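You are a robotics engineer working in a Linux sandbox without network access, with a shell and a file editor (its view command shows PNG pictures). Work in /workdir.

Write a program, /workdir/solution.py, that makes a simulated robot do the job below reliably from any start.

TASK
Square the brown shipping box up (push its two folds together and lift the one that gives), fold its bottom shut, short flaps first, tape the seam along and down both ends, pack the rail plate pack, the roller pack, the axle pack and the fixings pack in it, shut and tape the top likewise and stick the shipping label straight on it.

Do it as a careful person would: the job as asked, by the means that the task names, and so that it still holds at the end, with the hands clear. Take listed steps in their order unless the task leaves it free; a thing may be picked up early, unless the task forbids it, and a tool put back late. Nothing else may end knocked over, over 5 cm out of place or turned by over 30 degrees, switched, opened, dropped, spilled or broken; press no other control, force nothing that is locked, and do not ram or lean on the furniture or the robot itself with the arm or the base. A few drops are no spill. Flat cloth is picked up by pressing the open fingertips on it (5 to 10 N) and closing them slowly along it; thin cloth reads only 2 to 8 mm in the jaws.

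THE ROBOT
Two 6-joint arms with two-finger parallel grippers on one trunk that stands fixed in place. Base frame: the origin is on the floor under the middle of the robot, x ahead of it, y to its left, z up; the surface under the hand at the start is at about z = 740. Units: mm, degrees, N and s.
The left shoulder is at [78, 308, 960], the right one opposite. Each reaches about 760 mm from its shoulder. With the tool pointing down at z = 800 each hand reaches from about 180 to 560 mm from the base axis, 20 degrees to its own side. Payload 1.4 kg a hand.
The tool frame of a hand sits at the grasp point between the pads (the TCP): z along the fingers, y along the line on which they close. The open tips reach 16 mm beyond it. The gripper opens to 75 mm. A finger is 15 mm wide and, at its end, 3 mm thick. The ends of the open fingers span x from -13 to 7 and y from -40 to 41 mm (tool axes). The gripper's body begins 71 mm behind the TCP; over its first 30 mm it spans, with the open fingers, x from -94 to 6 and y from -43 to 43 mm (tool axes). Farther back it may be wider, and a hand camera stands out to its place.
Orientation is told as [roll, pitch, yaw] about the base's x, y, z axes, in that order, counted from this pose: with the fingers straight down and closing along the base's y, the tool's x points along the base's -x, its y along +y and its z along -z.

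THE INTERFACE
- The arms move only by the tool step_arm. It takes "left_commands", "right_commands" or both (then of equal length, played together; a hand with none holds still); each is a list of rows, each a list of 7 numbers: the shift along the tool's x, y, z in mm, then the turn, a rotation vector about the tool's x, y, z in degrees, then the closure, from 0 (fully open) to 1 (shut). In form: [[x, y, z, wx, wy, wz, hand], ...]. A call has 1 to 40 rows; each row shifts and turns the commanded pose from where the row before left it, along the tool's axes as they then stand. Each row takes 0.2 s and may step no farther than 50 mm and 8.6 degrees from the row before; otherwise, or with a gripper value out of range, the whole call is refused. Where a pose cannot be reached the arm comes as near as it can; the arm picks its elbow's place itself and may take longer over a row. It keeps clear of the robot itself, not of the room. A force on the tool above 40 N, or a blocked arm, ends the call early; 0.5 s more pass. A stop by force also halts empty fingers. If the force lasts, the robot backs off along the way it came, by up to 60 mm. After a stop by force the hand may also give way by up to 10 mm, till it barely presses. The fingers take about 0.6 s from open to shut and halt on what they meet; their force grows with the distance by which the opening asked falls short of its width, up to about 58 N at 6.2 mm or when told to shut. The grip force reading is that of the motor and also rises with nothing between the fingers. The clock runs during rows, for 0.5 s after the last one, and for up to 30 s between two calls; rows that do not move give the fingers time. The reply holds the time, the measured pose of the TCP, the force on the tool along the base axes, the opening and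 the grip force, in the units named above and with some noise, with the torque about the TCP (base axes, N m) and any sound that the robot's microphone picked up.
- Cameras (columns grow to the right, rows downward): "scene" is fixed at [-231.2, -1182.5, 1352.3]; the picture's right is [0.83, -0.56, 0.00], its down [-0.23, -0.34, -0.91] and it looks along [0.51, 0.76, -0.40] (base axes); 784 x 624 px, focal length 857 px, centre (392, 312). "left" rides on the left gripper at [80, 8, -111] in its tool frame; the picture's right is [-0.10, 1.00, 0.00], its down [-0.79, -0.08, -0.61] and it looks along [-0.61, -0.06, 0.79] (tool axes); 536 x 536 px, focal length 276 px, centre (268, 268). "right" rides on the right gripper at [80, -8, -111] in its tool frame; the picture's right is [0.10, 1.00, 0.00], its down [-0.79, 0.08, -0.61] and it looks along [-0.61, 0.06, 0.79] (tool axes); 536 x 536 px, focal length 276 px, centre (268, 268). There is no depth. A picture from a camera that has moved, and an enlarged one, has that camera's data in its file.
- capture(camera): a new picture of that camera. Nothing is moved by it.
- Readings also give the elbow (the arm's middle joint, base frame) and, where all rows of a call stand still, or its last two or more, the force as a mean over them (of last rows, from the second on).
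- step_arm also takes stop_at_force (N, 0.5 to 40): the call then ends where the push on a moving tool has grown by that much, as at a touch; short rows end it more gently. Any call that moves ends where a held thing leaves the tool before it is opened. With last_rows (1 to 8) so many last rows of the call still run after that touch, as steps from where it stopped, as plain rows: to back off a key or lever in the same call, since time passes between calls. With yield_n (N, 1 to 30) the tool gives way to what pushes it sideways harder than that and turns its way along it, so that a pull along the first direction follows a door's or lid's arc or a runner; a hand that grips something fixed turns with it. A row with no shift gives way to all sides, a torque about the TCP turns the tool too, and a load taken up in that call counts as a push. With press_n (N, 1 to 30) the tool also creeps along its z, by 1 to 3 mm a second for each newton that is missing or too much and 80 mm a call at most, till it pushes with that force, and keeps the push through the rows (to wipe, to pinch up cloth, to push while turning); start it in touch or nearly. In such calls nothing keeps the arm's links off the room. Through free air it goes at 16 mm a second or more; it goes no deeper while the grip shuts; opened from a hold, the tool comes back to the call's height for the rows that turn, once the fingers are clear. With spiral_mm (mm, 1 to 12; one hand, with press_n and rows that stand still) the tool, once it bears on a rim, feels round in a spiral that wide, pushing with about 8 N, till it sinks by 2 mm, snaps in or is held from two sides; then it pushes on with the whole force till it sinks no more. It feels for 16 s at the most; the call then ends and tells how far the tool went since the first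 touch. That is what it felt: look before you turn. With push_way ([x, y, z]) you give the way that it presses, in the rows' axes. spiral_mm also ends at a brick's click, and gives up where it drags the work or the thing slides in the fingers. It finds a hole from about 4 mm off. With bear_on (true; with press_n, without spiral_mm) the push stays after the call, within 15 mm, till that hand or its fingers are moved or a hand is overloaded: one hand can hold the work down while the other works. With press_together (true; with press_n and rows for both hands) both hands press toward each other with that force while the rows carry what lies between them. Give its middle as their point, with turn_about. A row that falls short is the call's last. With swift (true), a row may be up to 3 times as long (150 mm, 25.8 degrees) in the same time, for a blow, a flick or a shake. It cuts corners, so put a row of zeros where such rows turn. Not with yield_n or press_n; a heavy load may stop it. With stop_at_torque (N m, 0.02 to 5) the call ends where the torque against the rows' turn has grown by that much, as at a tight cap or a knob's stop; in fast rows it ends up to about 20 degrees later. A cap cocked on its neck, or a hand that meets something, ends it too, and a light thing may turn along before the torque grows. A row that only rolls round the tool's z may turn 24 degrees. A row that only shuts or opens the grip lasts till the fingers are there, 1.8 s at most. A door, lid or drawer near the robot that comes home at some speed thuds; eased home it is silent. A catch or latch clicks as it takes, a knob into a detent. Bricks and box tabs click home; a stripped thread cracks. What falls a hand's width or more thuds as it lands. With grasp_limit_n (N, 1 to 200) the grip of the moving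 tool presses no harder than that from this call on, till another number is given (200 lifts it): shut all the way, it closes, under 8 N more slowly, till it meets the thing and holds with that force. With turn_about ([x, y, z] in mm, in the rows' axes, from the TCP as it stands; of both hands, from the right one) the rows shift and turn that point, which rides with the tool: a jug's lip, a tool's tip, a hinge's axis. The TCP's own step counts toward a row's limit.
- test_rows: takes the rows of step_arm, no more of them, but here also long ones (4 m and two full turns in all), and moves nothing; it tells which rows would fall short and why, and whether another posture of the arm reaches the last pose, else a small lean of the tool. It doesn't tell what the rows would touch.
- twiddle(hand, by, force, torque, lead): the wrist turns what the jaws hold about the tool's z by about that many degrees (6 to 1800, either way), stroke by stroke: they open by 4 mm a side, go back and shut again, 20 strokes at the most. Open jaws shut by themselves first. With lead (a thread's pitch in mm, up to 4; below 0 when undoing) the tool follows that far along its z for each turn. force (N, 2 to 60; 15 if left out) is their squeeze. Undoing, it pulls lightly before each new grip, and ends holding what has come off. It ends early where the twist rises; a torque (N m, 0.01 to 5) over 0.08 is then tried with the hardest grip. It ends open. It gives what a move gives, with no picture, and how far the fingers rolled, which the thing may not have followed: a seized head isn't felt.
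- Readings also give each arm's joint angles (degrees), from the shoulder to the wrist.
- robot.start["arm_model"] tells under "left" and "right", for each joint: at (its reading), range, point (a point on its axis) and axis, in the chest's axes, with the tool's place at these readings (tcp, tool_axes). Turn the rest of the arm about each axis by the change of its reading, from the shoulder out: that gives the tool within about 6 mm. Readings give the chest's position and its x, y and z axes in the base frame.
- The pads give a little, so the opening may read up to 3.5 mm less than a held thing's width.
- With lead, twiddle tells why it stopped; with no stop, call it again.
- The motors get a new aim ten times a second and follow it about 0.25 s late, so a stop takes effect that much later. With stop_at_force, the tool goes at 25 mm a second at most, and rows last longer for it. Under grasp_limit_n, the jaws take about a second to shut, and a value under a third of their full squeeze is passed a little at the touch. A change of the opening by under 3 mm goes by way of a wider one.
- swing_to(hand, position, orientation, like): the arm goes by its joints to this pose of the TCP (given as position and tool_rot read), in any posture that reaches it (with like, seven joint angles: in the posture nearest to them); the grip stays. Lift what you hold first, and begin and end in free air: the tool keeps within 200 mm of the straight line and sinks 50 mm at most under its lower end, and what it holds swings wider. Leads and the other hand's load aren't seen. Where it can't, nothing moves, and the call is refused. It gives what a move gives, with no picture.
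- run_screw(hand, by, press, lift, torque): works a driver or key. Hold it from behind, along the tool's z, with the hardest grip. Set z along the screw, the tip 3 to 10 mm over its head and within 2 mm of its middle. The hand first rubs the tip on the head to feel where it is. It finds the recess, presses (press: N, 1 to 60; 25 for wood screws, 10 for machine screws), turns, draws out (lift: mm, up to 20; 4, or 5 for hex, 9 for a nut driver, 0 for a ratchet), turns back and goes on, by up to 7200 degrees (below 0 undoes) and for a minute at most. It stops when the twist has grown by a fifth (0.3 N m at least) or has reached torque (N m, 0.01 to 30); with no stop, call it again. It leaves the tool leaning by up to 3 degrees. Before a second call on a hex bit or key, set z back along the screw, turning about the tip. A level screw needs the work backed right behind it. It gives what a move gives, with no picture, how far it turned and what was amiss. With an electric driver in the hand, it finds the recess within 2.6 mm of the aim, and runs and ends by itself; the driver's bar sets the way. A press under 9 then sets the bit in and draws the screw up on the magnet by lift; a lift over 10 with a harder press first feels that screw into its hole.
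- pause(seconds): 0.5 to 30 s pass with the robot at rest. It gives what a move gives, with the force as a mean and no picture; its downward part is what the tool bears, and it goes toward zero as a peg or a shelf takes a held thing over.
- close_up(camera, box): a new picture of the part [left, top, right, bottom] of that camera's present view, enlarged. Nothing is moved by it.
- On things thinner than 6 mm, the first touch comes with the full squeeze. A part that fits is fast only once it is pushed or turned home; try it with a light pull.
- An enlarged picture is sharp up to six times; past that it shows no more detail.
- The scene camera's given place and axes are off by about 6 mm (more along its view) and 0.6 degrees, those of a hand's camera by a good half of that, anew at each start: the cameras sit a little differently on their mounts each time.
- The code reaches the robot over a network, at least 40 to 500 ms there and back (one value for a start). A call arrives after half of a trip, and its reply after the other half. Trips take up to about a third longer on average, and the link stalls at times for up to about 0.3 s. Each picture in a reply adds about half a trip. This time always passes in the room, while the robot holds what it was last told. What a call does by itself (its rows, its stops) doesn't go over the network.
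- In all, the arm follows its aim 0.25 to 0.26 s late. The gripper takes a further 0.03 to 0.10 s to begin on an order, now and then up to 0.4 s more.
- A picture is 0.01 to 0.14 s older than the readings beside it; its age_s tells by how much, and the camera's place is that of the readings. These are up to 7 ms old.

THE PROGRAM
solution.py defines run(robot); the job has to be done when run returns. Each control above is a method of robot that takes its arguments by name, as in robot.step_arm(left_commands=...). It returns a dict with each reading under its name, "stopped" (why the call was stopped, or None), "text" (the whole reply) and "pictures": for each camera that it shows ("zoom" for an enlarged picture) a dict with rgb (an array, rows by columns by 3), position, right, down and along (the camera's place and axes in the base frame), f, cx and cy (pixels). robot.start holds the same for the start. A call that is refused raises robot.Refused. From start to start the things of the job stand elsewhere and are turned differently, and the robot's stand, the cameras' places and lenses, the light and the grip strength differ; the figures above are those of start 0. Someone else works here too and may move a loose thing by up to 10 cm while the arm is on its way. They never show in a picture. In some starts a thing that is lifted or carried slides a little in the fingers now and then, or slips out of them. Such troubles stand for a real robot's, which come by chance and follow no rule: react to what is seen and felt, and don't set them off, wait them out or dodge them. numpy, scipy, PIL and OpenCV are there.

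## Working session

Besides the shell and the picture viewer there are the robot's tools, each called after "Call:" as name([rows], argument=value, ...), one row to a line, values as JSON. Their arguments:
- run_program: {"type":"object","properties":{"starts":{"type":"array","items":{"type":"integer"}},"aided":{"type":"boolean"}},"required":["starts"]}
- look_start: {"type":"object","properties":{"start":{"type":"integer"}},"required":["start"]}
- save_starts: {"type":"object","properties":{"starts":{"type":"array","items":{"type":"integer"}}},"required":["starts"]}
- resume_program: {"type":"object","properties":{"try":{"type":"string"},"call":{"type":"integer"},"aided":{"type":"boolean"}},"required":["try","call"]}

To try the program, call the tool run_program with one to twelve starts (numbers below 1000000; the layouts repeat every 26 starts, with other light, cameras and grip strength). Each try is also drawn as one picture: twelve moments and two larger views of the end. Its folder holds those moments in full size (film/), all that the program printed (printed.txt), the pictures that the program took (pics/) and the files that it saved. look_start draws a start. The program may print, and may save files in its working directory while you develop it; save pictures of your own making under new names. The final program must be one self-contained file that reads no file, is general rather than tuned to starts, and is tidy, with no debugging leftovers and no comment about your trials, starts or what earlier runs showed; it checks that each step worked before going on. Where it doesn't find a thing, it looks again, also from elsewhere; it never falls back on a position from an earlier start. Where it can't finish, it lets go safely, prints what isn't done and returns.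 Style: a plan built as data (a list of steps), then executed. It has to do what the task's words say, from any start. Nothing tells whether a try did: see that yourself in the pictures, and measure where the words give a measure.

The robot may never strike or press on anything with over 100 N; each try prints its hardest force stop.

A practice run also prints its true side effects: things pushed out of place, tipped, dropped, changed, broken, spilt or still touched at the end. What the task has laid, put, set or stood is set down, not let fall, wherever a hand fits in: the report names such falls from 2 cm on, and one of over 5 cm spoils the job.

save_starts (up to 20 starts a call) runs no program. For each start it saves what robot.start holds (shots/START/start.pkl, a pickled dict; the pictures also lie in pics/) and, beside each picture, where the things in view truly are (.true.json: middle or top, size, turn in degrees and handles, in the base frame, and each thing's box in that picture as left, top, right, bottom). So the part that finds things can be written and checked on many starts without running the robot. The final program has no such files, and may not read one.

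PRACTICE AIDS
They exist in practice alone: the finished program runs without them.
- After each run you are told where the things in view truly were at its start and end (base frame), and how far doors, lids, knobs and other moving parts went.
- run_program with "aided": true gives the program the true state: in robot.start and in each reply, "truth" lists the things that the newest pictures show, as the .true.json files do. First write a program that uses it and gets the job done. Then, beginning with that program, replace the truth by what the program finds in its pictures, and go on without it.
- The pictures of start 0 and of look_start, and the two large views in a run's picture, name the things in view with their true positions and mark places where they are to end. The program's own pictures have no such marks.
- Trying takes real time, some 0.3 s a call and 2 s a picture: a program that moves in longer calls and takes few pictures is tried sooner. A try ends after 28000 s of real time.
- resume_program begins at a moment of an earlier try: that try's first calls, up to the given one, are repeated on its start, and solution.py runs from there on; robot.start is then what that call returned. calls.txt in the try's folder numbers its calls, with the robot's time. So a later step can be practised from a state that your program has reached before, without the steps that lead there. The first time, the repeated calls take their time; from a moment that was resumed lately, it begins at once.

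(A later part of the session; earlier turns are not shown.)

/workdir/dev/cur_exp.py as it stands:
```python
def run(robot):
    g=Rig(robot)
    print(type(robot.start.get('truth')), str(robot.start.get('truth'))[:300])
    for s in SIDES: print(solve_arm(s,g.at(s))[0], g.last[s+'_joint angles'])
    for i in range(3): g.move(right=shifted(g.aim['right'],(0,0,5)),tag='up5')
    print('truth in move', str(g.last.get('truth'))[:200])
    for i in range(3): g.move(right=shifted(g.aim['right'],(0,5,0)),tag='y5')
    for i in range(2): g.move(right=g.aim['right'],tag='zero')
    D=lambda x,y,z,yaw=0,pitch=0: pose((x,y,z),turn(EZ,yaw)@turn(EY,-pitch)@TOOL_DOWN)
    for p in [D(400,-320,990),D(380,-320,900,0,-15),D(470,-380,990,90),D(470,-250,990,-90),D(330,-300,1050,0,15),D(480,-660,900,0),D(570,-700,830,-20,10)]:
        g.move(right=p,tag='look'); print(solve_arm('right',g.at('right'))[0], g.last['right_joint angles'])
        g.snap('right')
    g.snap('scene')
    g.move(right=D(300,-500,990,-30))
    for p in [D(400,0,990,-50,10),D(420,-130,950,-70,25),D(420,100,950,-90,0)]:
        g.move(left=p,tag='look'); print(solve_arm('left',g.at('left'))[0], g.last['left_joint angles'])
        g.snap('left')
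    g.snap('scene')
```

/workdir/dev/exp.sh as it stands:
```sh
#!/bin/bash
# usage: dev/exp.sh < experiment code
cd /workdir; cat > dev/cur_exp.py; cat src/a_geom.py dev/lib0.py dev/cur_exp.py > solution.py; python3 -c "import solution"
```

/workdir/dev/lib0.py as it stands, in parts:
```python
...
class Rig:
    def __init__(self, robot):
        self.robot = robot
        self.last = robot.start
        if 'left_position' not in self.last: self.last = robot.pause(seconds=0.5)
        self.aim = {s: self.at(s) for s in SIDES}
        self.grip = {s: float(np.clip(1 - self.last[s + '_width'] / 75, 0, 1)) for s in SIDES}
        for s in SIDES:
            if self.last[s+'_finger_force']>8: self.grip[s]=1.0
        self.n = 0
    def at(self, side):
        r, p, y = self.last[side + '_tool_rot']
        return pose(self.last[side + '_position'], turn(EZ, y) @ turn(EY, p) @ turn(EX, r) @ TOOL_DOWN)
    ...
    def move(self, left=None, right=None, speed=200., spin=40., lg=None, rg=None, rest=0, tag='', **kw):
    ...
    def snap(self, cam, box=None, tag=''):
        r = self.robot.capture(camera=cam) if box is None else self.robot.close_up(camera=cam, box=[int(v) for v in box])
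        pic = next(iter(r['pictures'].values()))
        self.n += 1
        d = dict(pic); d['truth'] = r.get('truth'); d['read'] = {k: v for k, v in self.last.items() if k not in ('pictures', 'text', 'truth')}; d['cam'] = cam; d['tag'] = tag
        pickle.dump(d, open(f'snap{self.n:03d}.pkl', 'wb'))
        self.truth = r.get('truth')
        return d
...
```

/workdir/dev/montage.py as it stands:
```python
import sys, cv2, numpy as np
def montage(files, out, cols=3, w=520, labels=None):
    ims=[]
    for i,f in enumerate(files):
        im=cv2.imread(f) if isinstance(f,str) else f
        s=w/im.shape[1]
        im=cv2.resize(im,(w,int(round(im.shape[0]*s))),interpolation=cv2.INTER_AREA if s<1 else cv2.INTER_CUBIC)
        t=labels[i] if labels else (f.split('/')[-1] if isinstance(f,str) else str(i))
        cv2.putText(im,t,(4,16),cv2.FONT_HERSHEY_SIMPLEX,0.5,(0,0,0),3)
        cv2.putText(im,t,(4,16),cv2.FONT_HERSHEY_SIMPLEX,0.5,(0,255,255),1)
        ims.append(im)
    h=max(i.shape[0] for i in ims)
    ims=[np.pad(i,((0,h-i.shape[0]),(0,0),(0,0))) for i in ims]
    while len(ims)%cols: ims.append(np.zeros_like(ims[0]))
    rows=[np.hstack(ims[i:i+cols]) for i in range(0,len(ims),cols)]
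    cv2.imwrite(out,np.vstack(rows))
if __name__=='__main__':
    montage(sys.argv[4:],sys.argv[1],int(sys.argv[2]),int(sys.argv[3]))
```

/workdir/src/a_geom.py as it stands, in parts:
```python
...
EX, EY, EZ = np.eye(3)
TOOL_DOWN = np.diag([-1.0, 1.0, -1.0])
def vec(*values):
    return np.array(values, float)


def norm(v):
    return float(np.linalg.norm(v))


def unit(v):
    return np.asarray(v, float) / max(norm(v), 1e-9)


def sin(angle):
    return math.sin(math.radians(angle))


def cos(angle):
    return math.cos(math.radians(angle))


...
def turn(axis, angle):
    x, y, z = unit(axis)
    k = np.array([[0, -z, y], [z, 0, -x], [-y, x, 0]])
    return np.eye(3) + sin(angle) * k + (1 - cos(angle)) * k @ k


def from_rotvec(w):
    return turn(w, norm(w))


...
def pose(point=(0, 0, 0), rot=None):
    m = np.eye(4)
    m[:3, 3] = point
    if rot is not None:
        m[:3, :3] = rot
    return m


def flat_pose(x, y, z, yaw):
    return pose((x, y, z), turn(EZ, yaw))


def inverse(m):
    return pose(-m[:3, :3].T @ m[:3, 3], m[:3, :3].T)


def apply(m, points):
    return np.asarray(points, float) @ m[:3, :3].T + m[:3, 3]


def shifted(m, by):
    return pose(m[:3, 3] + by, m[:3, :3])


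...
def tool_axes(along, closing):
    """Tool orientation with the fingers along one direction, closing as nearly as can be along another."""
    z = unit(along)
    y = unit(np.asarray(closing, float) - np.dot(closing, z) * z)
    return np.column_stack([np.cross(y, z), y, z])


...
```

Call:
run_program(starts=[0], aided=true)

```text
start 0: the program ran to its end; ended at 34 s after 31 calls; force stops 0; side effects: none; picture: runs/004_start0/film.png
truly, at the start (base frame, mm): rail plate pack middle [416.0, 10.0, 754.0], turned 92.0 degrees; brown shipping box inside top [393.0, -265.0, 828.0], turned -62.0 degrees; roller pack middle [324.0, 101.0, 755.0], turned 178.0 degrees; axle pack middle [361.0, 211.0, 751.0], turned -130.0 degrees; fixings pack middle [565.0, 173.0, 757.0], turned 147.0 degrees; shipping label middle [651.0, 13.0, 815.0], turned -81.0 degrees; brown shipping box left bottom flap middle [336.0, -256.0, 749.0], turned to 0.0 degrees (shut 90.0, open 0.0); brown shipping box front bottom flap middle [350.0, -288.0, 742.0], turned to 0.0 degrees (shut 90.0, open 0.0); brown shipping box left wall middle [416.0, -213.0, 749.0], turned to 2.0 degrees (shut 90.0, open 0.0); brown shipping box left top flap middle [495.0, -170.0, 749.0], turned to 0.0 degrees (shut 90.0, open 0.0); brown shipping box front top flap middle [515.0, -199.0, 742.0], turned to 0.0 degrees (shut 90.0, open 0.0); brown shipping box back bottom flap middle [430.0, -438.0, 752.0], turned to 0.0 degrees (shut 90.0, open 0.0); brown shipping box back wall middle [513.0, -394.0, 752.0], turned to 178.0 degrees (shut 90.0, open 0.0); brown shipping box right bottom flap middle [450.0, -467.0, 745.0], turned to -0.0 degrees (shut 90.0, open 0.0); brown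 shipping box right wall middle [529.0, -425.0, 745.0], turned to 2.0 degrees (shut 90.0, open 0.0); brown shipping box back top flap middle [595.0, -349.0, 752.0], turned to 0.0 degrees (shut 90.0, open 0.0)
truly, at the end (base frame, mm): brown shipping box middle [432.0, -244.0, 742.0], turned -62.0 degrees; rail plate pack middle [416.0, 10.0, 754.0], turned 92.0 degrees; brown shipping box inside top [393.0, -265.0, 828.0], turned -62.0 degrees; roller pack middle [324.0, 101.0, 755.0], turned 178.0 degrees; axle pack middle [361.0, 211.0, 751.0], turned -130.0 degrees; fixings pack middle [565.0, 173.0, 757.0], turned 147.0 degrees; shipping label middle [651.0, 13.0, 815.0], turned -81.0 degrees; brown shipping box back wall middle [513.0, -394.0, 752.0], turned to 178.0 degrees (shut 90.0, open 0.0); brown shipping box right wall middle [529.0, -425.0, 745.0], turned to 2.0 degrees (shut 90.0, open 0.0); brown shipping box back bottom flap middle [430.0, -438.0, 752.0], turned to 0.0 degrees (shut 90.0, open 0.0); brown shipping box back top flap middle [595.0, -349.0, 752.0], turned to 0.0 degrees (shut 90.0, open 0.0); brown shipping box right bottom flap middle [450.0, -467.0, 745.0], turned to -0.0 degrees (shut 90.0, open 0.0); brown shipping box front bottom flap middle [350.0, -288.0, 742.0], turned to 0.0 degrees (shut 90.0, open 0.0); red tape gun middle [469.0, -628.0, 769.0], turned -12.0 degrees; brown shipping box front top flap middle [515.0, -199.0, 742.0], turned to 0.0 degrees (shut 90.0, open 0.0); brown shipping box left wall middle [416.0, -213.0, 749.0], turned to 2.0 degrees (shut 90.0, open 0.0)
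truly, parts that move: brown shipping box left bottom flap turns from 90 (shut) to 0 (open) degrees: 0 at the start, 0 to 0 on the way, 0 at the end; brown shipping box front bottom flap turns from 90 (shut) to 0 (open) degrees: 0 at the start, 0 to 0 on the way, 0 at the end; brown shipping box left wall turns from 90 (shut) to 0 (open) degrees: 2 at the start, 2 to 2 on the way, 2 at the end; brown shipping box left top flap turns from 90 (shut) to 0 (open) degrees: 0 at the start, 0 to 0 on the way, 0 at the end; brown shipping box front top flap turns from 90 (shut) to 0 (open) degrees: 0 at the start, 0 to 0 on the way, 0 at the end; brown shipping box back bottom flap turns from 90 (shut) to 0 (open) degrees: 0 at the start, 0 to 0 on the way, 0 at the end; brown shipping box back wall turns from 90 (shut) to 0 (open) degrees: 178 at the start, 178 to 178 on the way, 178 at the end; brown shipping box right bottom flap turns from 90 (shut) to 0 (open) degrees: -0 at the start, -0 to -0 on the way, -0 at the end
6.5 78.4 79.7 -0.6 -2.8] [-3.0, 36.6, 0.0, 78.4, 79.7, 90.6, -2.8]
  !! unreachable look right 11 12 0.5263908462987388 [ -5.   33.1  59.4  87.5   0.  -95. ]
  14.9 look       r at [ 470.7 -379.7  986.8] err [ 0.7  0.3 -3.2] [-0.1  0.3 -0.2] F [ 0.6  0.8 -1.4] w 75.0 0.0
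[ -4.9  33.5  59.5  87.3  -0.1 -94.7] [-4.9, 33.4, 0.0, 59.7, 87.1, 90.2, -94.7]
  !! unreachable look right 10 23 -60.405584776037784 [  -2.3   21.2   77.1   81.7    0.  -178.4]
  17.0 look       r at [ 470.5 -361.8  987.8] err [   0.5 -111.8   -2.2] [  -0.4    0.  -155.7] F [1.3 0.2 1.2] w 75.0 0.0
[  -3.1   28.2   67.5   84.6   -0.  -117.4] [-3.2, 28.1, 0.0, 67.6, 84.6, 90.0, -117.4]
  18.4 look       r at [ 470.9 -360.2  988.1] err [140.9 -60.2 -61.9] [-14.7   9.8 113.7] F [1.4 0.2 1.4] w 75.0 0.1
[  -2.9   28.1   67.5   84.6   -0.  -117.3] [-2.9, 28.1, 0.0, 67.5, 84.6, 90.0, -117.4]
  !! unreachable look right 10 11 -39.50098077002343 [-37.8  72.   14.4  93.6   0.  -37.8]
  20.4 look       r at [ 567.2 -275.5  930.5] err [ 87.2 384.5  30.5] [ -5.4   2.8 115. ] F [-3.6 -0.3 -0.6] w 75.0 0.1
[   9.1   56.3   33.8   88.    -4.8 -106.1] [9.1, 56.3, 0.0, 33.8, 88.0, 94.8, -106.1]
  !! unreachable look right 3 4 -61.856883123972864 [-37.7  79.4  14.4  76.8   3.  -17.5]
  22.4 look       r at [ 566.  -185.7  852.5] err [ -4.  514.3  22.5] [ -5.3   3.6 115.1] F [-2.9 -0.9  0.9] w 75.0 0.1
[ 16.   68.8  25.7  82.9   4.5 -79.2] [16.0, 68.7, 0.0, 25.9, 82.7, 85.5, -79.2]
  !! unreachable  right 0 10 -48.99066541145521 [-37.7  77.4  14.4  79.6   2.7 -16.5]
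  25.6            r at [ 511.6 -404.1  971.9] err [211.6  95.9 -18.1] [ -3.    0.1 117.9] F [ 0.  -0.2 -0.9] w 75.0 0.0
  !! unreachable look left 11 12 -5.463731589367541 [-41.7  52.9  23.8  93.5  -1.4   8.2]
  28.9 look       l at [401.4  11.  991.6] err [ 1.4 11.   1.6] [-1.  -0.8  1.5] F [-2.8  2.6 -1.6] w 75.0 0.1
[-40.4  45.4  37.4  86.1  -1.6   7.9] [40.5, 45.3, 0.0, 37.6, 85.9, 88.5, -7.9]
  !! unreachable look left 3 4 -8.663944784578803 [-48.9  64.5  14.5  77.6  -8.7  19.2]
  31.0 look       l at [410.6 -83.1 950.9] err [-9.4 46.9  0.9] [4.2 2.9 6.8] F [ 0.4  0.5 -0.1] w 75.0 0.1
[-46.8  62.5  15.4  83.1  -6.4  15.1] [46.7, 63.1, 0.0, 14.0, 83.8, 83.5, -15.2]
  !! unreachable look left 0 6 -4.081980693860373 [-46.7  63.5  14.5  83.   -8.7  25.2]
  33.5 look       l at [388.  138.5 969.1] err [-32.   38.5  19.1] [3.  1.9 6.2] F [ 5.1 -2.4  1.3] w 75.0 0.0
[-32.2  30.3  69.3  83.7   1.4  51.5] [32.2, 30.3, 0.0, 69.3, 83.7, 91.3, -51.5]
```

```bash
cd /workdir && ls runs/004_start0; head -14 runs/004_start0/printed.txt | cut -c1-250;  python3 dev/montage.py tmp/m1.png 4 400 $(ls runs/004_start0/pics/*.png | tail -n +4)
```

```text
calls.txt
film
film.png
pics
printed.txt
snap001.pkl
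snap002.pkl
snap003.pkl
snap004.pkl
snap005.pkl
snap006.pkl
snap007.pkl
snap008.pkl
snap009.pkl
snap010.pkl
snap011.pkl
snap012.pkl
solution.py
<class 'list'> [{'name': 'rail plate pack', 'centre': [416.0, 10.0, 754.0], 'size': [155.0, 43.0, 28.0], 'yaw': 92.0, 'tilt': 0, 'foot_top_z': [740.0, 768.0]}, {'name': 'brown shipping box inside', 'top': [393.0, -265.0, 828.0], 'size': [228.0, 158.0
[24.4  5.7 92.4 81.5  0.7 24.4] [-24.5, 5.8, 0.0, 92.3, 81.6, 90.7, -24.4]
[13.9 10.4 98.7 71.1  0.1 13.9] [13.9, 10.5, 0.0, 98.6, 71.1, 89.8, 13.9]
   0.9 up5        r at [ 324.5 -223.8  959.5] err [-0.4 -0.6 -1.5] [ 0.   0.3 -0.1] F [ 0.   0.5 -0.3] w 75.0 0.0
   1.9 up5        r at [ 325.5 -223.4  965.2] err [ 0.6 -0.2 -0.8] [ 0.   0.1 -0.1] F [-0.1  0.3 -0.3] w 75.0 0.1
   2.9 up5        r at [ 325.6 -223.1  970.2] err [ 0.7  0.1 -0.8] [-0.   0.1 -0. ] F [-0.6  0.  -0.7] w 75.0 0.1
truth in move [{'name': 'rail plate pack', 'centre': [416.0, 10.0, 754.0], 'size': [155.0, 43.0, 28.0], 'yaw': 92.0, 'tilt': 0, 'foot_top_z': [740.0, 768.0]}, {'name': 'brown shipping box inside', 'top': [393.0, -2
   3.9 y5         r at [ 324.7 -218.2  969.9] err [-0.2  0.  -1.1] [-0.   0.1 -0. ] F [0.  0.  0.2] w 75.0 0.1
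   4.9 y5         r at [ 325.  -213.8  970.6] err [ 0.1 -0.6 -0.4] [ 0.1 -0.1  0.1] F [-0.3 -0.6 -1. ] w 75.0 0.1
   5.8 y5         r at [ 324.9 -208.5  970.8] err [ 0.  -0.3 -0.2] [ 0.1 -0.1  0.1] F [-1.1 -0.1 -0.2] w 75.0 0.0
   6.8 zero       r at [ 325.  -208.6  970.8] err [ 0.1 -0.4 -0.2] [ 0.1 -0.1  0.1] F [-0.7 -0.2  0.1] w 75.0 0.0
   7.8 zero       r at [ 325.  -208.5  970.8] err [ 0.1 -0.3 -0.2] [ 0.1 -0.1  0.1] F [-1.1 -0.5  0.3] w 75.0 0.1
   9.4 look       r at [ 399.3 -320.1  990.6] err [-0.7 -0.1  0.6] [ 0.   0.1 -0.2] F [0.8 0.6 0.6] w 75.0 0.0
[-3.  25.6 70.7 83.8 -0.  -2.8] [-3.0, 25.6, 0.0, 70.7, 83.8, 90.1, -2.8]
```

View /workdir/tmp/m1.png

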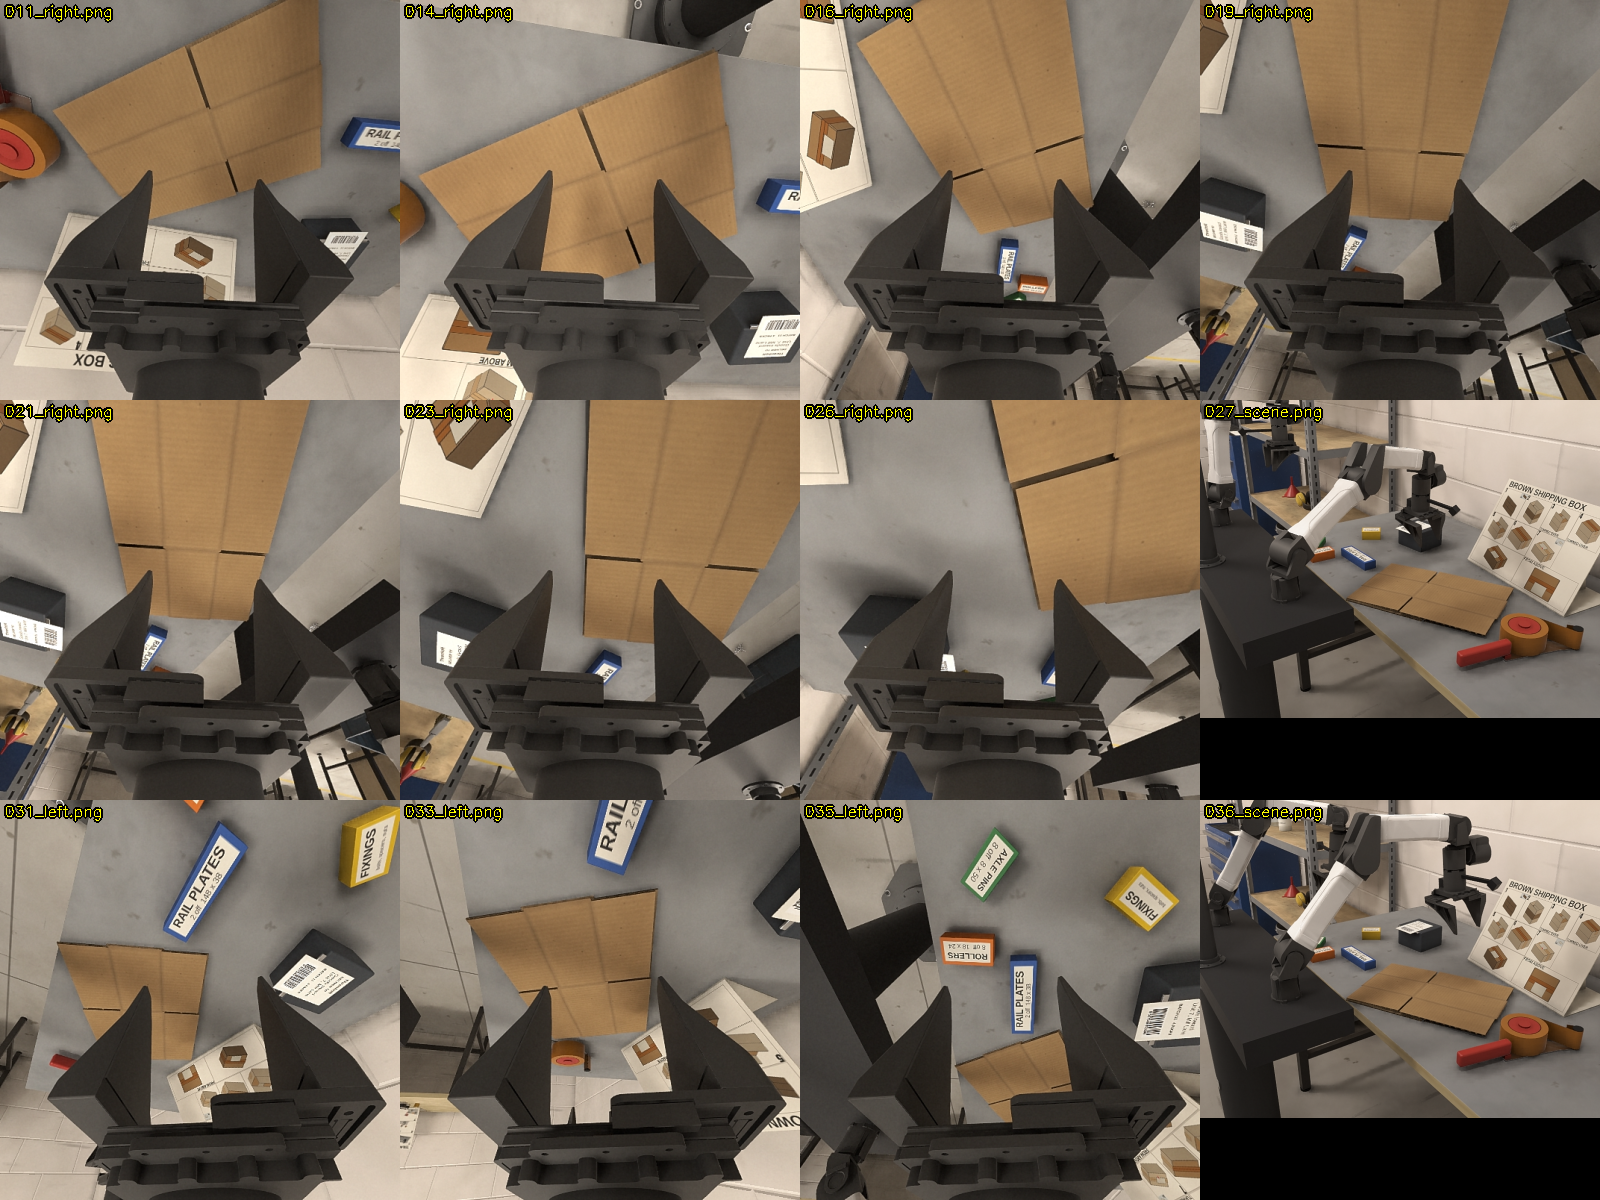

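```bash
cd /workdir && cat > dev/vis.py <<'EOF'
import sys, pickle, json, glob
sys.path.insert(0,'/workdir/src'); sys.path.insert(0,'/workdir/dev')
from a_geom import *
from montage import montage
np.set_printoptions(precision=2,suppress=True,linewidth=170)
def things(t):
    if isinstance(t, dict): t = t.get('things', t)
    return {x['name'].replace('brown shipping box ', ''): x for x in t or []}
def campose(p):
    R=np.column_stack([p['right'],p['down'],p['along']]); u,s,v=np.linalg.svd(R)
    return pose(p['position'],u@v)
def proj(p,P,T=None):
    c=apply(inverse(campose(p) if T is None else T),P)
    return c[...,:2]/c[...,2:]*p['f']+[p['cx']-.5,p['cy']-.5]
def back(p,uv,z,T=None):
    T=campose(p) if T is None else T
    uv=np.atleast_2d(np.array(uv,float))
    d=np.column_stack([(uv[:,0]+.5-p['cx'])/p['f'],(uv[:,1]+.5-p['cy'])/p['f'],np.ones(len(uv))])@T[:3,:3].T
    return T[:3,3]+d*((z-T[2,3])/d[:,2:])
def loadpic(path):
    d=json.load(open(path.replace('.png','.json'))); d['rgb']=cv2.imread(path)[...,::-1].copy(); return d
def ortho(p,F,xr,yr,s=1.0,T=None):
    xs=np.arange(xr[0],xr[1],1/s); ys=np.arange(yr[1],yr[0],-1/s)
    X,Y=np.meshgrid(xs,ys); P=apply(F,np.stack([X,Y,0*X],-1))
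    uv=proj(p,P,T).astype(np.float32)
    return cv2.remap(np.ascontiguousarray(p['rgb'][...,::-1]),uv[...,0],uv[...,1],cv2.INTER_CUBIC)
def grid(im,xr,yr,s,step=20):
    for x in range(int(np.ceil(xr[0]/step))*step,int(xr[1]),step):
        for y in range(int(np.ceil(yr[0]/step))*step,int(yr[1]),step):
            cv2.drawMarker(im,(int(round((x-xr[0])*s)),int(round((yr[1]-y)*s))),(255,255,0),cv2.MARKER_CROSS,4)
        cv2.putText(im,str(x),(int((x-xr[0])*s)-8,12),0,.35,(0,255,255),1)
    for y in range(int(np.ceil(yr[0]/step))*step,int(yr[1]),step): cv2.putText(im,str(y),(0,int((yr[1]-y)*s)+4),0,.35,(0,255,255),1)
    return im
EOF
cat > tmp/t1.py <<'EOF'
import sys; sys.path.insert(0,'/workdir/dev')
from vis import *
from scipy.ndimage import map_coordinates
def outline(L0=-121,L1=291,c=4.5,h=50.5,w=134.5):
    return np.array([[L0+c,-w,748],[50,-w,754],[L1-c,-w,754],[L1-c,-h,754],[L1,-h,754],[L1,h,754],[L1-c,h,754],[L1-c,w,754],[50,w,754],[L0+c,w,748],[L0+c,h,748],[L0,h,748],[L0,-h,748],[L0+c,-h,748]],float)
def fit(p,B):
    O=apply(B,outline()); pts=[];tan=[]
    for a,b in zip(O,np.roll(O,-1,0)):
        n=int(norm(b-a)/8)
        for t in (np.arange(n)+.5)/max(n,1): pts.append(a+(b-a)*t); tan.append(unit(b-a))
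    pts=np.array(pts);tan=np.array(tan)
    im=p['rgb'].astype(float); br=(im[...,0]-im[...,2]); val=im.max(-1)
    T0=campose(p); x=np.zeros(6)
    TT=lambda x: pose(T0[:3,3]+x[:3],from_rotvec(x[3:])@T0[:3,:3])
    for rng in (30,20,10,5,3,3):
        uv=proj(p,pts,TT(x)); t=proj(p,pts+tan,TT(x))-uv; t/=np.linalg.norm(t,axis=1)[:,None]; n=np.column_stack([-t[:,1],t[:,0]])
        s=np.arange(-rng,rng+.01,.25); S=uv[:,None]+s[None,:,None]*n[:,None]
        f=lambda im,d: map_coordinates(im,[S[...,1]+d*n[:,None,1],S[...,0]+d*n[:,None,0]],order=1,cval=np.nan)
        g=np.nan_to_num((f(br,-1)-f(br,1))*(f(val,4)>85)); k=g.argmax(1); ok=g.max(1)>15
        tgt=S[np.arange(len(k)),k]
        r=least_squares(lambda x: np.r_[((proj(p,pts,TT(x))-tgt)*n).sum(1)[ok],x[:3]/30,x[3:]/8],x,loss='cauchy',f_scale=max(.5,rng/8)); x=r.x
    return x,TT(x),O,np.median(abs(r.fun)),ok.sum()
if __name__=='__main__':
  ims=[]
  for f in sorted(glob.glob('/workdir/runs/004_start0/snap*.pkl')):
    p=pickle.load(open(f,'rb'))
    B=flat_pose(432.3,-244,0,-61.7)
    x,T,O,e,n=fit(p,B)
    d=''
    if p['cam']!='scene':
        tcp=np.array(p['read'][p['cam']+'_position']); d=apply(T@inverse(campose(p)),tcp)-tcp
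    print(f[-7:],p['cam'],x,round(e,2),n,'tcp err',d)
    im=p['rgb'][...,::-1].copy()
    cv2.polylines(im,[proj(p,O).round().astype(np.int32)],True,(0,0,255),1)
    cv2.polylines(im,[proj(p,O,T).round().astype(np.int32)],True,(0,255,0),1)
    ims.append(im)
  montage([ims[i] for i in (0,1,2,7,8,9)],'/workdir/tmp/m1.png',3,500)
  print([t['name'] for t in p['truth']])
EOF
python3 tmp/t1.py
```

```text
001.pkl right [ 6.68 -7.83  1.51 -0.1  -0.94  1.85] 0.25 139 tcp err [ 8.2  -5.42  2.81]
002.pkl right [-1.32 -6.2  -3.43  0.15 -2.47  1.77] 0.25 109 tcp err [ 3.84 -4.25 -1.15]
003.pkl right [13.46 -2.08  0.    0.34 -0.97  2.04] 0.27 116 tcp err [12.47 -1.73  0.33]
004.pkl right [ 5.79 -8.32 -0.32  1.41 -1.86  1.38] 0.32 95 tcp err [ 7.65 -6.58  0.13]
005.pkl right [  8.66 -10.14  -0.09   1.45  -1.53   1.64] 0.52 95 tcp err [ 9.55 -8.52  0.63]
006.pkl right [  8.67 -10.49  -1.73   1.94  -0.89   1.02] 0.47 88 tcp err [ 9.39 -7.13 -0.17]
007.pkl right [11.53 -9.16  0.86  1.67 -0.81  1.75] 0.2 39 tcp err [10.24 -6.6   3.28]
008.pkl scene [ -3.12   8.96 -16.38   0.02  -0.61  -0.6 ] 0.26 100 tcp err 
009.pkl left [ 8.63  0.92 -5.24  2.57  1.16 -1.52] 0.29 133 tcp err [ 4.61  3.61 -9.99]
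010.pkl left [ 7.86  5.67 -3.55  1.24 -0.38 -1.57] 0.27 124 tcp err [ 5.48  6.01 -5.52]
011.pkl left [  -4.82 -133.76 -106.17    2.51    5.49   -4.21] 0.17 63 tcp err [ -21.2  -127.92 -108.34]
012.pkl scene [ 13.97   8.07 -11.26   0.01  -0.04  -0.19] 0.27 96 tcp err 
['brown shipping box', 'rail plate pack', 'brown shipping box inside', 'roller pack', 'axle pack', 'fixings pack', 'shipping label', 'brown shipping box back wall', 'brown shipping box right wall', 'brown shipping box back bottom flap', 'brown shipping box back top flap', 'brown shipping box right bottom flap', 'brown shipping box front bottom flap', 'red tape gun', 'brown shipping box front top flap', 'brown shipping box left wall']
```

View /workdir/tmp/m1.png

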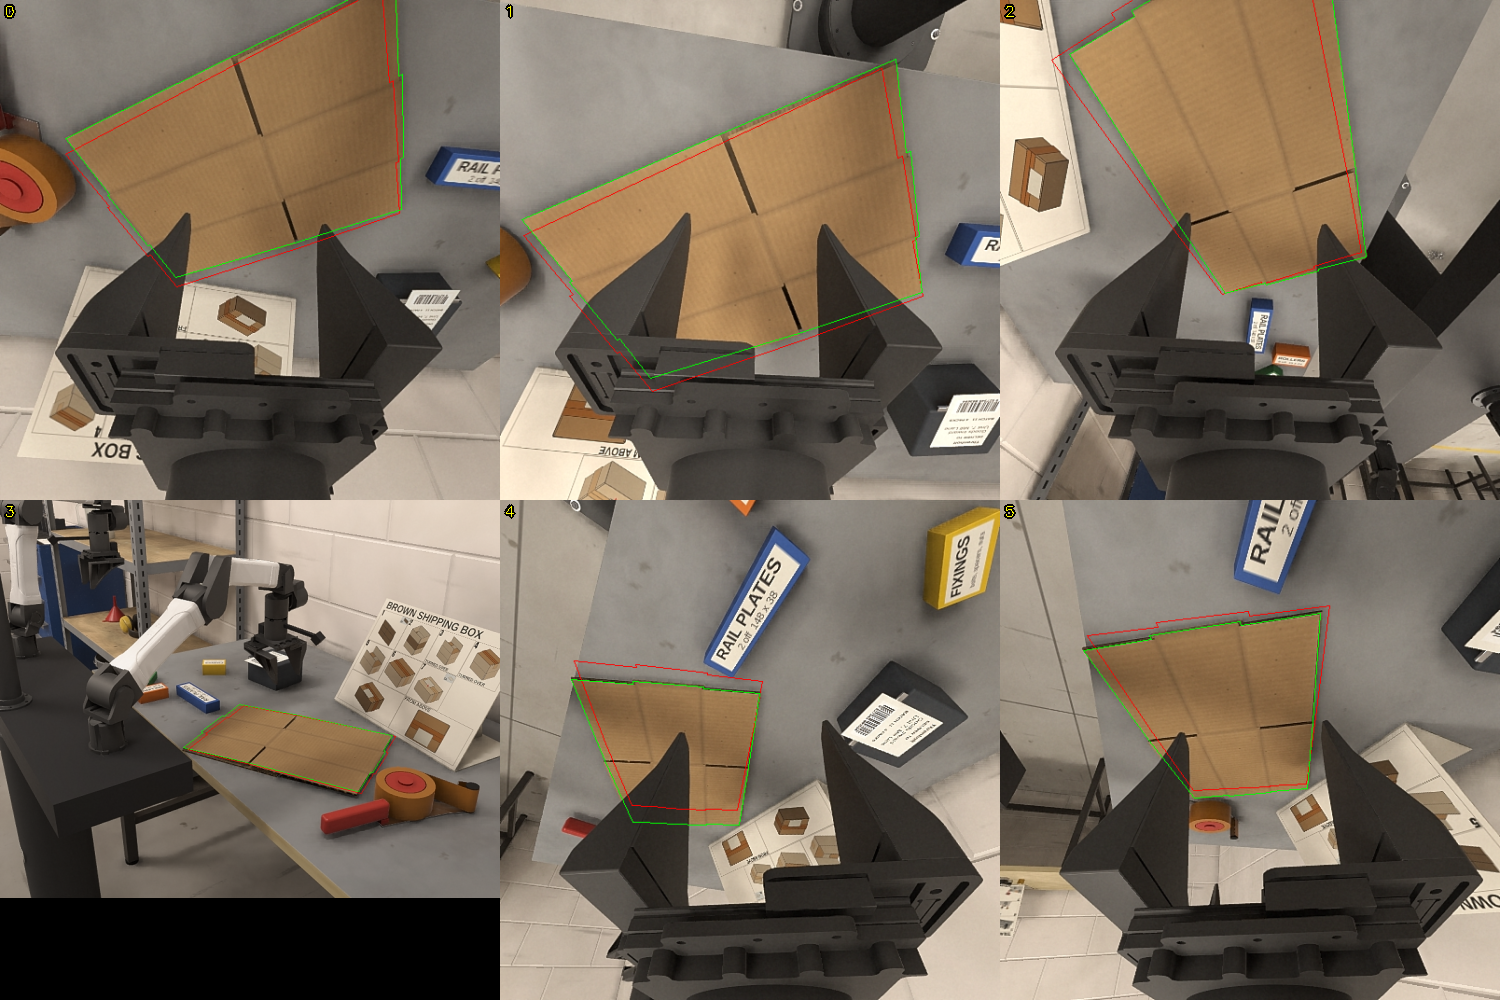

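```bash
cd /workdir && cat >> dev/lib0.py <<'EOF'
def state(g, tag=''):
    t = things(g.last.get('truth'))
    ab = {'left':'L','right':'R','front':'F','back':'B','wall':'w','bottom':'b','top':'t','flap':''}
    s = ' '.join(''.join(ab[w] for w in k.split()) + '=%d' % v['now'] for k, v in sorted(t.items(), key=lambda kv: kv[0].split()[::-1]) if 'now' in v and 'gun' not in k)
    b = t.get('brown shipping box')
    print('     >>', tag, s, (b['centre'], b['yaw'], b['tilt']) if b else '', *[(k[:3], t[k]['centre'], t[k]['yaw'], t[k]['tilt']) for k in g.watch if k in t])
    return t
Rig.watch = []
def tip(point, R, at=(-3, 0, 16)):
    return pose(np.asarray(point, float) - R @ vec(*at), R)
def D(x,y,z,yaw=0,pitch=0,roll=0): return pose((x,y,z),turn(EZ,yaw)@turn(EY,-pitch)@turn(EX,roll)@TOOL_DOWN)
def zoom(g, point, size, tag=''):
    if not hasattr(g,'sc'):
        g.sc = g.robot.start['pictures'].get('scene') or g.snap('scene')
    p = g.sc
    c = np.array([p['right'], p['down'], p['along']]) @ (np.asarray(point) - p['position'])
    u, v = c[:2] / c[2] * p['f'] + [p['cx'], p['cy']]; h = size / 2 / c[2] * p['f']; w = h * 784 / 624
    return g.snap('scene', [max(0,u - w), max(0,v - h), min(784,u + w), min(624,v + h)], tag)
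EOF
dev/exp.sh <<'EOF'
def run(robot):
    g=Rig(robot)
    # gripper seen from the scene camera, two sides
    g.move(left=D(330,230,955))
    g.move(right=D(400,-330,980,-24)); zoom(g,(420,-330,1080),330)
    g.move(right=D(400,-330,980,66)); zoom(g,(420,-300,1080),330)
    g.move(rg=1); zoom(g,(420,-300,1080),330); g.snap('right')
    g.move(right=D(380,-500,940,0),rg=0); g.snap('right')
    gun=things(g.truth).get('red tape gun'); print(gun)
    g.move(right=D(470,-520,860,0,-5)); g.snap('right'); print(things(g.truth).get('red tape gun'))
    g.move(right=D(400,-400,900,0))
    g.snap('scene')
    F=flat_pose(447,-71,740,-100); Q=F[:3,:3]
    RL=Q@tool_axes((sin(35),0,-cos(35)),(0,1,0))
    RR=Q@tool_axes((-sin(40),0,-cos(40)),(-1,0,0))
    P=lambda u,v,z: apply(F,(u,v,z))
    g.move(left=tip(P(-140,0,80),RL),right=tip(P(315,0,80),RR),lg=0.4,rg=1,tag='above')
    g.move(left=tip(P(-140,0,20),RL),right=tip(P(315,0,20),RR),tag='low')
    g.move(left=tip(P(-140,0,-20),RL),speed=20,stop_at_force=5,tag='touch')
    print(g.last['text'][:200])
    g.move(right=tip(P(315,0,-20),RR),speed=20,stop_at_force=5,tag='touch')
    g.move(left=g.aim['left'],right=g.aim['right'],rest=3,tag='rest')
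    zl=apply(g.at('left'),(-3,0,16))[2]-740; zr=apply(g.at('right'),(-3,0,16))[2]-740
    print(zl,zr)
    g.move(left=tip(P(-120,0,zl+1.5),RL),right=tip(P(310,0,zr+1.5),RR),speed=40,tag='fence'); state(g)
    g.move(right=tip(P(250,0,zr+1.5),RR),speed=20,stop_at_force=7,tag='push'); state(g)
    g.snap('scene')
    u0=apply(inverse(F),apply(g.at('right'),(-3,0,16)))[0]; print(u0)
    for a0,a1 in ((0,10),(10,20),(20,40),(40,60),(60,90)):
        g.move(right=[tip(P(u0-165+160*cos(a),0,zr+155*sin(a)),RR) for a in range(a0+5,a1+1,5)],speed=60,tag='arc%d'%a1); state(g)
    g.snap('scene')
    g.move(right=shifted(g.aim['right'],Q@(30,0,0)),speed=40); state(g)
    g.move(right=shifted(g.aim['right'],Q@(30,0,-10)),speed=40); state(g)
    g.move(right=shifted(g.aim['right'],Q@(30,0,-20)),speed=40); state(g)
    g.last=robot.pause(seconds=5); state(g)
    g.snap('scene')
EOF
```

```text
(no output)
```

Call:
run_program(starts=[10], aided=true)

```text
start 10: the program ran to its end; ended at 47 s after 33 calls; force stops 0; side effects: none; picture: runs/005_start10/film.png
truly, at the start (base frame, mm): brown shipping box middle [447.0, -71.0, 742.0], turned -100.0 degrees; rail plate pack middle [502.0, 234.0, 754.0], turned -9.0 degrees; brown shipping box inside top [403.0, -63.0, 828.0], turned -100.0 degrees; roller pack middle [292.0, 145.0, 755.0], turned 153.0 degrees; axle pack middle [253.0, 15.0, 751.0], turned -91.0 degrees; fixings pack middle [340.0, 296.0, 757.0], turned -12.0 degrees; shipping label middle [570.0, 120.0, 815.0], turned -90.0 degrees; brown shipping box front bottom flap middle [355.0, -55.0, 742.0], turned to 0.0 degrees (shut 90.0, open 0.0); brown shipping box left bottom flap middle [365.0, -21.0, 749.0], turned to 0.0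 degrees (shut 90.0, open 0.0); brown shipping box back bottom flap middle [327.0, -223.0, 752.0], turned to 0.0 degrees (shut 90.0, open 0.0); brown shipping box left wall middle [453.0, -36.0, 749.0], turned to 2.0 degrees (shut 90.0, open 0.0); brown shipping box back wall middle [419.0, -238.0, 752.0], turned to 178.0 degrees (shut 90.0, open 0.0); brown shipping box right bottom flap middle [324.0, -258.0, 745.0], turned to -0.0 degrees (shut 90.0, open 0.0); brown shipping box right wall middle [413.0, -273.0, 745.0], turned to 2.0 degrees (shut 90.0, open 0.0); brown shipping box left top flap middle [542.0, -51.0, 749.0], turned to 0.0 degrees (shut 90.0, open 0.0); brown shipping box front top flap middle [540.0, -86.0, 742.0], turned to 0.0 degrees (shut 90.0, open 0.0)
truly, at the end (base frame, mm): brown shipping box middle [447.0, -38.0, 742.0], turned -103.0 degrees; rail plate pack middle [502.0, 234.0, 754.0], turned -9.0 degrees; brown shipping box inside top [403.0, -28.0, 829.0], turned -103.0 degrees; roller pack middle [292.0, 145.0, 755.0], turned 153.0 degrees; axle pack middle [253.0, 15.0, 751.0], turned -91.0 degrees; fixings pack middle [340.0, 296.0, 757.0], turned -12.0 degrees; shipping label middle [570.0, 120.0, 815.0], turned -90.0 degrees; brown shipping box left wall middle [455.0, -4.0, 749.0], turned to 2.0 degrees (shut 90.0, open 0.0); brown shipping box left top flap middle [542.0, -24.0, 749.0], turned to 0.0 degrees (shut 90.0, open 0.0); brown shipping box left bottom flap middle [367.0, 16.0, 749.0], turned to 0.0 degrees (shut 90.0, open 0.0); label feeder middle [596.0, 120.0, 777.0], turned -90.0 degrees; brown shipping box front top flap middle [538.0, -59.0, 742.0], turned to -0.0 degrees (shut 90.0, open 0.0); brown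 shipping box right wall middle [401.0, -238.0, 745.0], turned to 2.0 degrees (shut 90.0, open 0.0); brown shipping box back wall middle [409.0, -204.0, 752.0], turned to 178.0 degrees (shut 90.0, open 0.0); brown shipping box front bottom flap middle [355.0, -17.0, 742.0], turned to -0.0 degrees (shut 90.0, open 0.0); brown shipping box right top flap middle [489.0, -258.0, 745.0], turned to -0.1 degrees (shut 90.0, open 0.0)
truly, parts that move: brown shipping box front bottom flap turns from 90 (shut) to 0 (open) degrees: 0 at the start, 0 to 0 on the way, -0 at the end; brown shipping box left bottom flap turns from 90 (shut) to 0 (open) degrees: 0 at the start, 0 to 0 on the way, 0 at the end; brown shipping box back bottom flap turns from 90 (shut) to 0 (open) degrees: 0 at the start, 0 to 0 on the way, 0 at the end; brown shipping box left wall turns from 90 (shut) to 0 (open) degrees: 2 at the start, 2 to 2 on the way, 2 at the end; brown shipping box back wall turns from 90 (shut) to 0 (open) degrees: 178 at the start, 178 to 178 on the way, 178 at the end; brown shipping box right bottom flap turns from 90 (shut) to 0 (open) degrees: -0 at the start, -0.1 to -0 on the way, -0.1 at the end; brown shipping box right wall turns from 90 (shut) to 0 (open) degrees: 2 at the start, 2 to 2 on the way, 2 at the end; brown shipping box left top flap turns from 90 (shut) to 0 (open) degrees: 0 at the start, 0 to 0 on the way, 0 at the end
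. 0. 0.] F [ 3.  -1.9 -1.4] w 0.0 34.6
  21.6 rest       l at [469.4  79.7 788.3] err [1.1 0.  0.7] [-0.  -0.2  0.1] F [0.1 0.5 0.4] w 45.1 0.0
  21.6 rest       r at [ 377.4 -388.8  766.6] err [-0.8 -0.2 -0.3] [ 0.1  0.3 -0.1] F [-0.1 -0.3  0.7] w 0.0 34.8
36.97777790010662 14.361693054646025
  22.8 fence      l at [470.7  58.4 790.6] err [ 0.8 -0.2  0.7] [-0.3 -0.1  0.1] F [-4.   2.1  1.5] w 45.1 0.1
  22.8 fence      r at [ 387.2 -387.7  768. ] err [-1.2 -1.8 -0.1] [-0.2  0.1 -0.3] F [-3.   2.   2.1] w 0.0 34.8
     >>  Lb=0 Rb=0 Lt=0 Rt=0 Bw=178 Lw=2 Rw=2 ([447.0, -71.0, 742.0], -100.0, 0)
  26.6 push       r at [ 398.3 -335.3  764.3] err [-0.5 -8.5 -3.8] [-1.   0.1 -0.4] F [-0.1 -3.5 -1.3] w 0.0 34.5
     >>  Lb=0 Rb=0 Ft=0 Lt=0 Rt=0 Bw=178 Lw=2 Rw=2 ([449.0, -40.0, 742.0], -101.0, 0)
258.69356975050636
  28.0 arc10      r at [ 396.5 -332.2  789. ] err [-2.1 -4.1 -4.5] [-0.9  0.6 -0.1] F [ 1.3 -1.6 -1.4] w 0.0 34.2
     >>  Lb=0 Rb=0 Ft=0 Lt=0 Rt=0 Bw=178 Lw=2 Rw=2 ([447.0, -38.0, 742.0], -103.0, 0)
  29.4 arc20      r at [ 397.3 -323.1  815.6] err [-2.6 -2.2 -4. ] [-0.5  0.8 -0.1] F [-0.7 -0.1 -0.2] w 0.0 34.8
     >>  Fb=0 Lb=0 Ft=0 Lt=0 Rt=0 Bw=178 Lw=2 Rw=2 ([447.0, -38.0, 742.0], -103.0, 0)
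  31.6 arc40      r at [ 402.2 -295.3  861.5] err [-2.5 -1.7 -4.8] [-0.5  0.9 -0.2] F [ 0.2 -0.4 -1.3] w 0.0 34.3
     >>  Fb=0 Lb=0 Ft=0 Lt=0 Rt=0 Bw=178 Lw=2 Rw=2 ([447.0, -38.0, 742.0], -103.0, 0)
  33.7 arc60      r at [ 411.6 -254.9  896. ] err [-0.5 -3.2 -4.9] [-0.5  0.9 -0.3] F [ 0.4 -0.5 -0.3] w 0.0 34.1
     >>  Fb=0 Lb=0 Ft=0 Lt=0 Rt=0 Bw=178 Lw=2 Rw=2 ([447.0, -38.0, 742.0], -103.0, 0)
  36.9 arc90      r at [ 425.5 -173.2  919.4] err [-0.5 -0.3 -2.2] [ 0.2  0.9 -0.2] F [ 1.5 -0.7  0. ] w 0.0 34.4
     >>  Fb=0 Lb=0 Bt=0 Ft=0 Lt=0 Bw=178 Lw=2 Rw=2 ([447.0, -38.0, 742.0], -103.0, 0)
  38.3            r at [ 422.3 -202.1  919.2] err [ 1.5  0.3 -2.4] [-0.3  0.5 -0.3] F [ 0.8 -0.4  0.4] w 0.0 34.5
     >>  Fb=0 Lb=0 Bt=0 Ft=0 Lt=0 Bw=178 Lw=2 Rw=2 ([447.0, -38.0, 742.0], -103.0, 0)
  39.7            r at [ 417.6 -232.1  912.8] err [ 2.  -0.1  1.2] [-0.6 -0.2 -0.3] F [0.8 0.1 1.4] w 0.0 34.3
     >>  Fb=0 Lb=0 Bt=0 Ft=0 Lt=0 Bw=178 Lw=2 Rw=2 ([447.0, -38.0, 742.0], -103.0, 0)
  41.2            r at [ 412.  -263.1  892.1] err [ 1.6 -1.6  0.5] [-0.8  0.  -0.2] F [0.8 0.1 0.1] w 0.0 34.9
     >>  Fb=0 Lb=0 Ft=0 Lt=0 Rt=0 Bw=178 Lw=2 Rw=2 ([447.0, -38.0, 742.0], -103.0, 0)
     >>  Fb=0 Lb=0 Ft=0 Lt=0 Rt=0 Bw=178 Lw=2 Rw=2 ([447.0, -38.0, 742.0], -103.0, 0)
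```

```bash
cd /workdir && sed -n 6,24p runs/005_start10/printed.txt | cut -c1-220;  python3 dev/montage.py tmp/m1.png 3 600 $(ls runs/005_start10/pics/*.png | tail -n +4 | sed -n '1,6p;8p')
```

```text
{'name': 'red tape gun', 'centre': [419.0, -541.0, 769.0], 'size': [307.0, 125.0, 58.0], 'yaw': 10.0, 'tilt': 0, 'foot_top_z': [740.0, 798.0], 'handles': [[330.0, -574.0, 769.0]]}
  !! unreachable  right 3 4 -7.48882675034379 [-25.2  74.6  14.5  95.5  -2.1 -25.1]
  11.2            r at [ 460.4 -519.1  873.4] err [-9.6  0.9 13.4] [ 0.  -1.6  0.1] F [ 1.1 -1.   0.2] w 74.9 0.1
{'name': 'red tape gun', 'centre': [419.0, -541.0, 769.0], 'size': [307.0, 125.0, 58.0], 'yaw': 10.0, 'tilt': 0, 'foot_top_z': [740.0, 798.0], 'handles': [[330.0, -574.0, 769.0]]}
  12.6            r at [ 389.4 -398.5  908.2] err [-10.6   1.5   8.2] [-0.3 -1.  -0.1] F [2.9 0.4 0.3] w 74.9 0.0
  16.1 above      l at [473.3  80.7 832.9] err [-0.   2.4  1.5] [ 0.3 -0.4  0.2] F [-2.7  0.9  0. ] w 45.1 0.1
  16.1 above      r at [ 376.1 -387.7  841.3] err [-11.5   3.1   9. ] [-0.3 -0.7 -0.1] F [-0.9 -0.1  0.4] w 0.0 35.0
  17.1 low        l at [471.2  78.7 788.1] err [-2.1  0.4 16.7] [-0.  -0.   0.1] F [-3.9  3.2  7.5] w 44.8 0.1
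  17.1 low        r at [ 377.1 -388.8  782.2] err [-10.5   2.    9.9] [-0.5 -0.8 -0. ] F [-1.4  1.6  1.6] w 0.0 34.5
  STOPPED touch stopped in row 3 (left hand): the force on the tool changed by as much as was asked; the commanded pose now lies on the row's line, as far along as the tool got
  18.3 touch      l at [468.3  79.7 787.6] err [0. 0. 0.] [0. 0. 0.] F [-0.8 -0.9  0.3] w 45.1 0.1
time: 18.3
left_position: [468.3, 79.7, 787.6]
left_tool_rot: [-1.3, -35.3, -99.0]
left_wrist_force: [-0.8, -0.9, 0.3]
left_wrist_torque: [0.03, 0.06, 0.0]
left_width: 45.1
left_finger_force: 0.1
left
```

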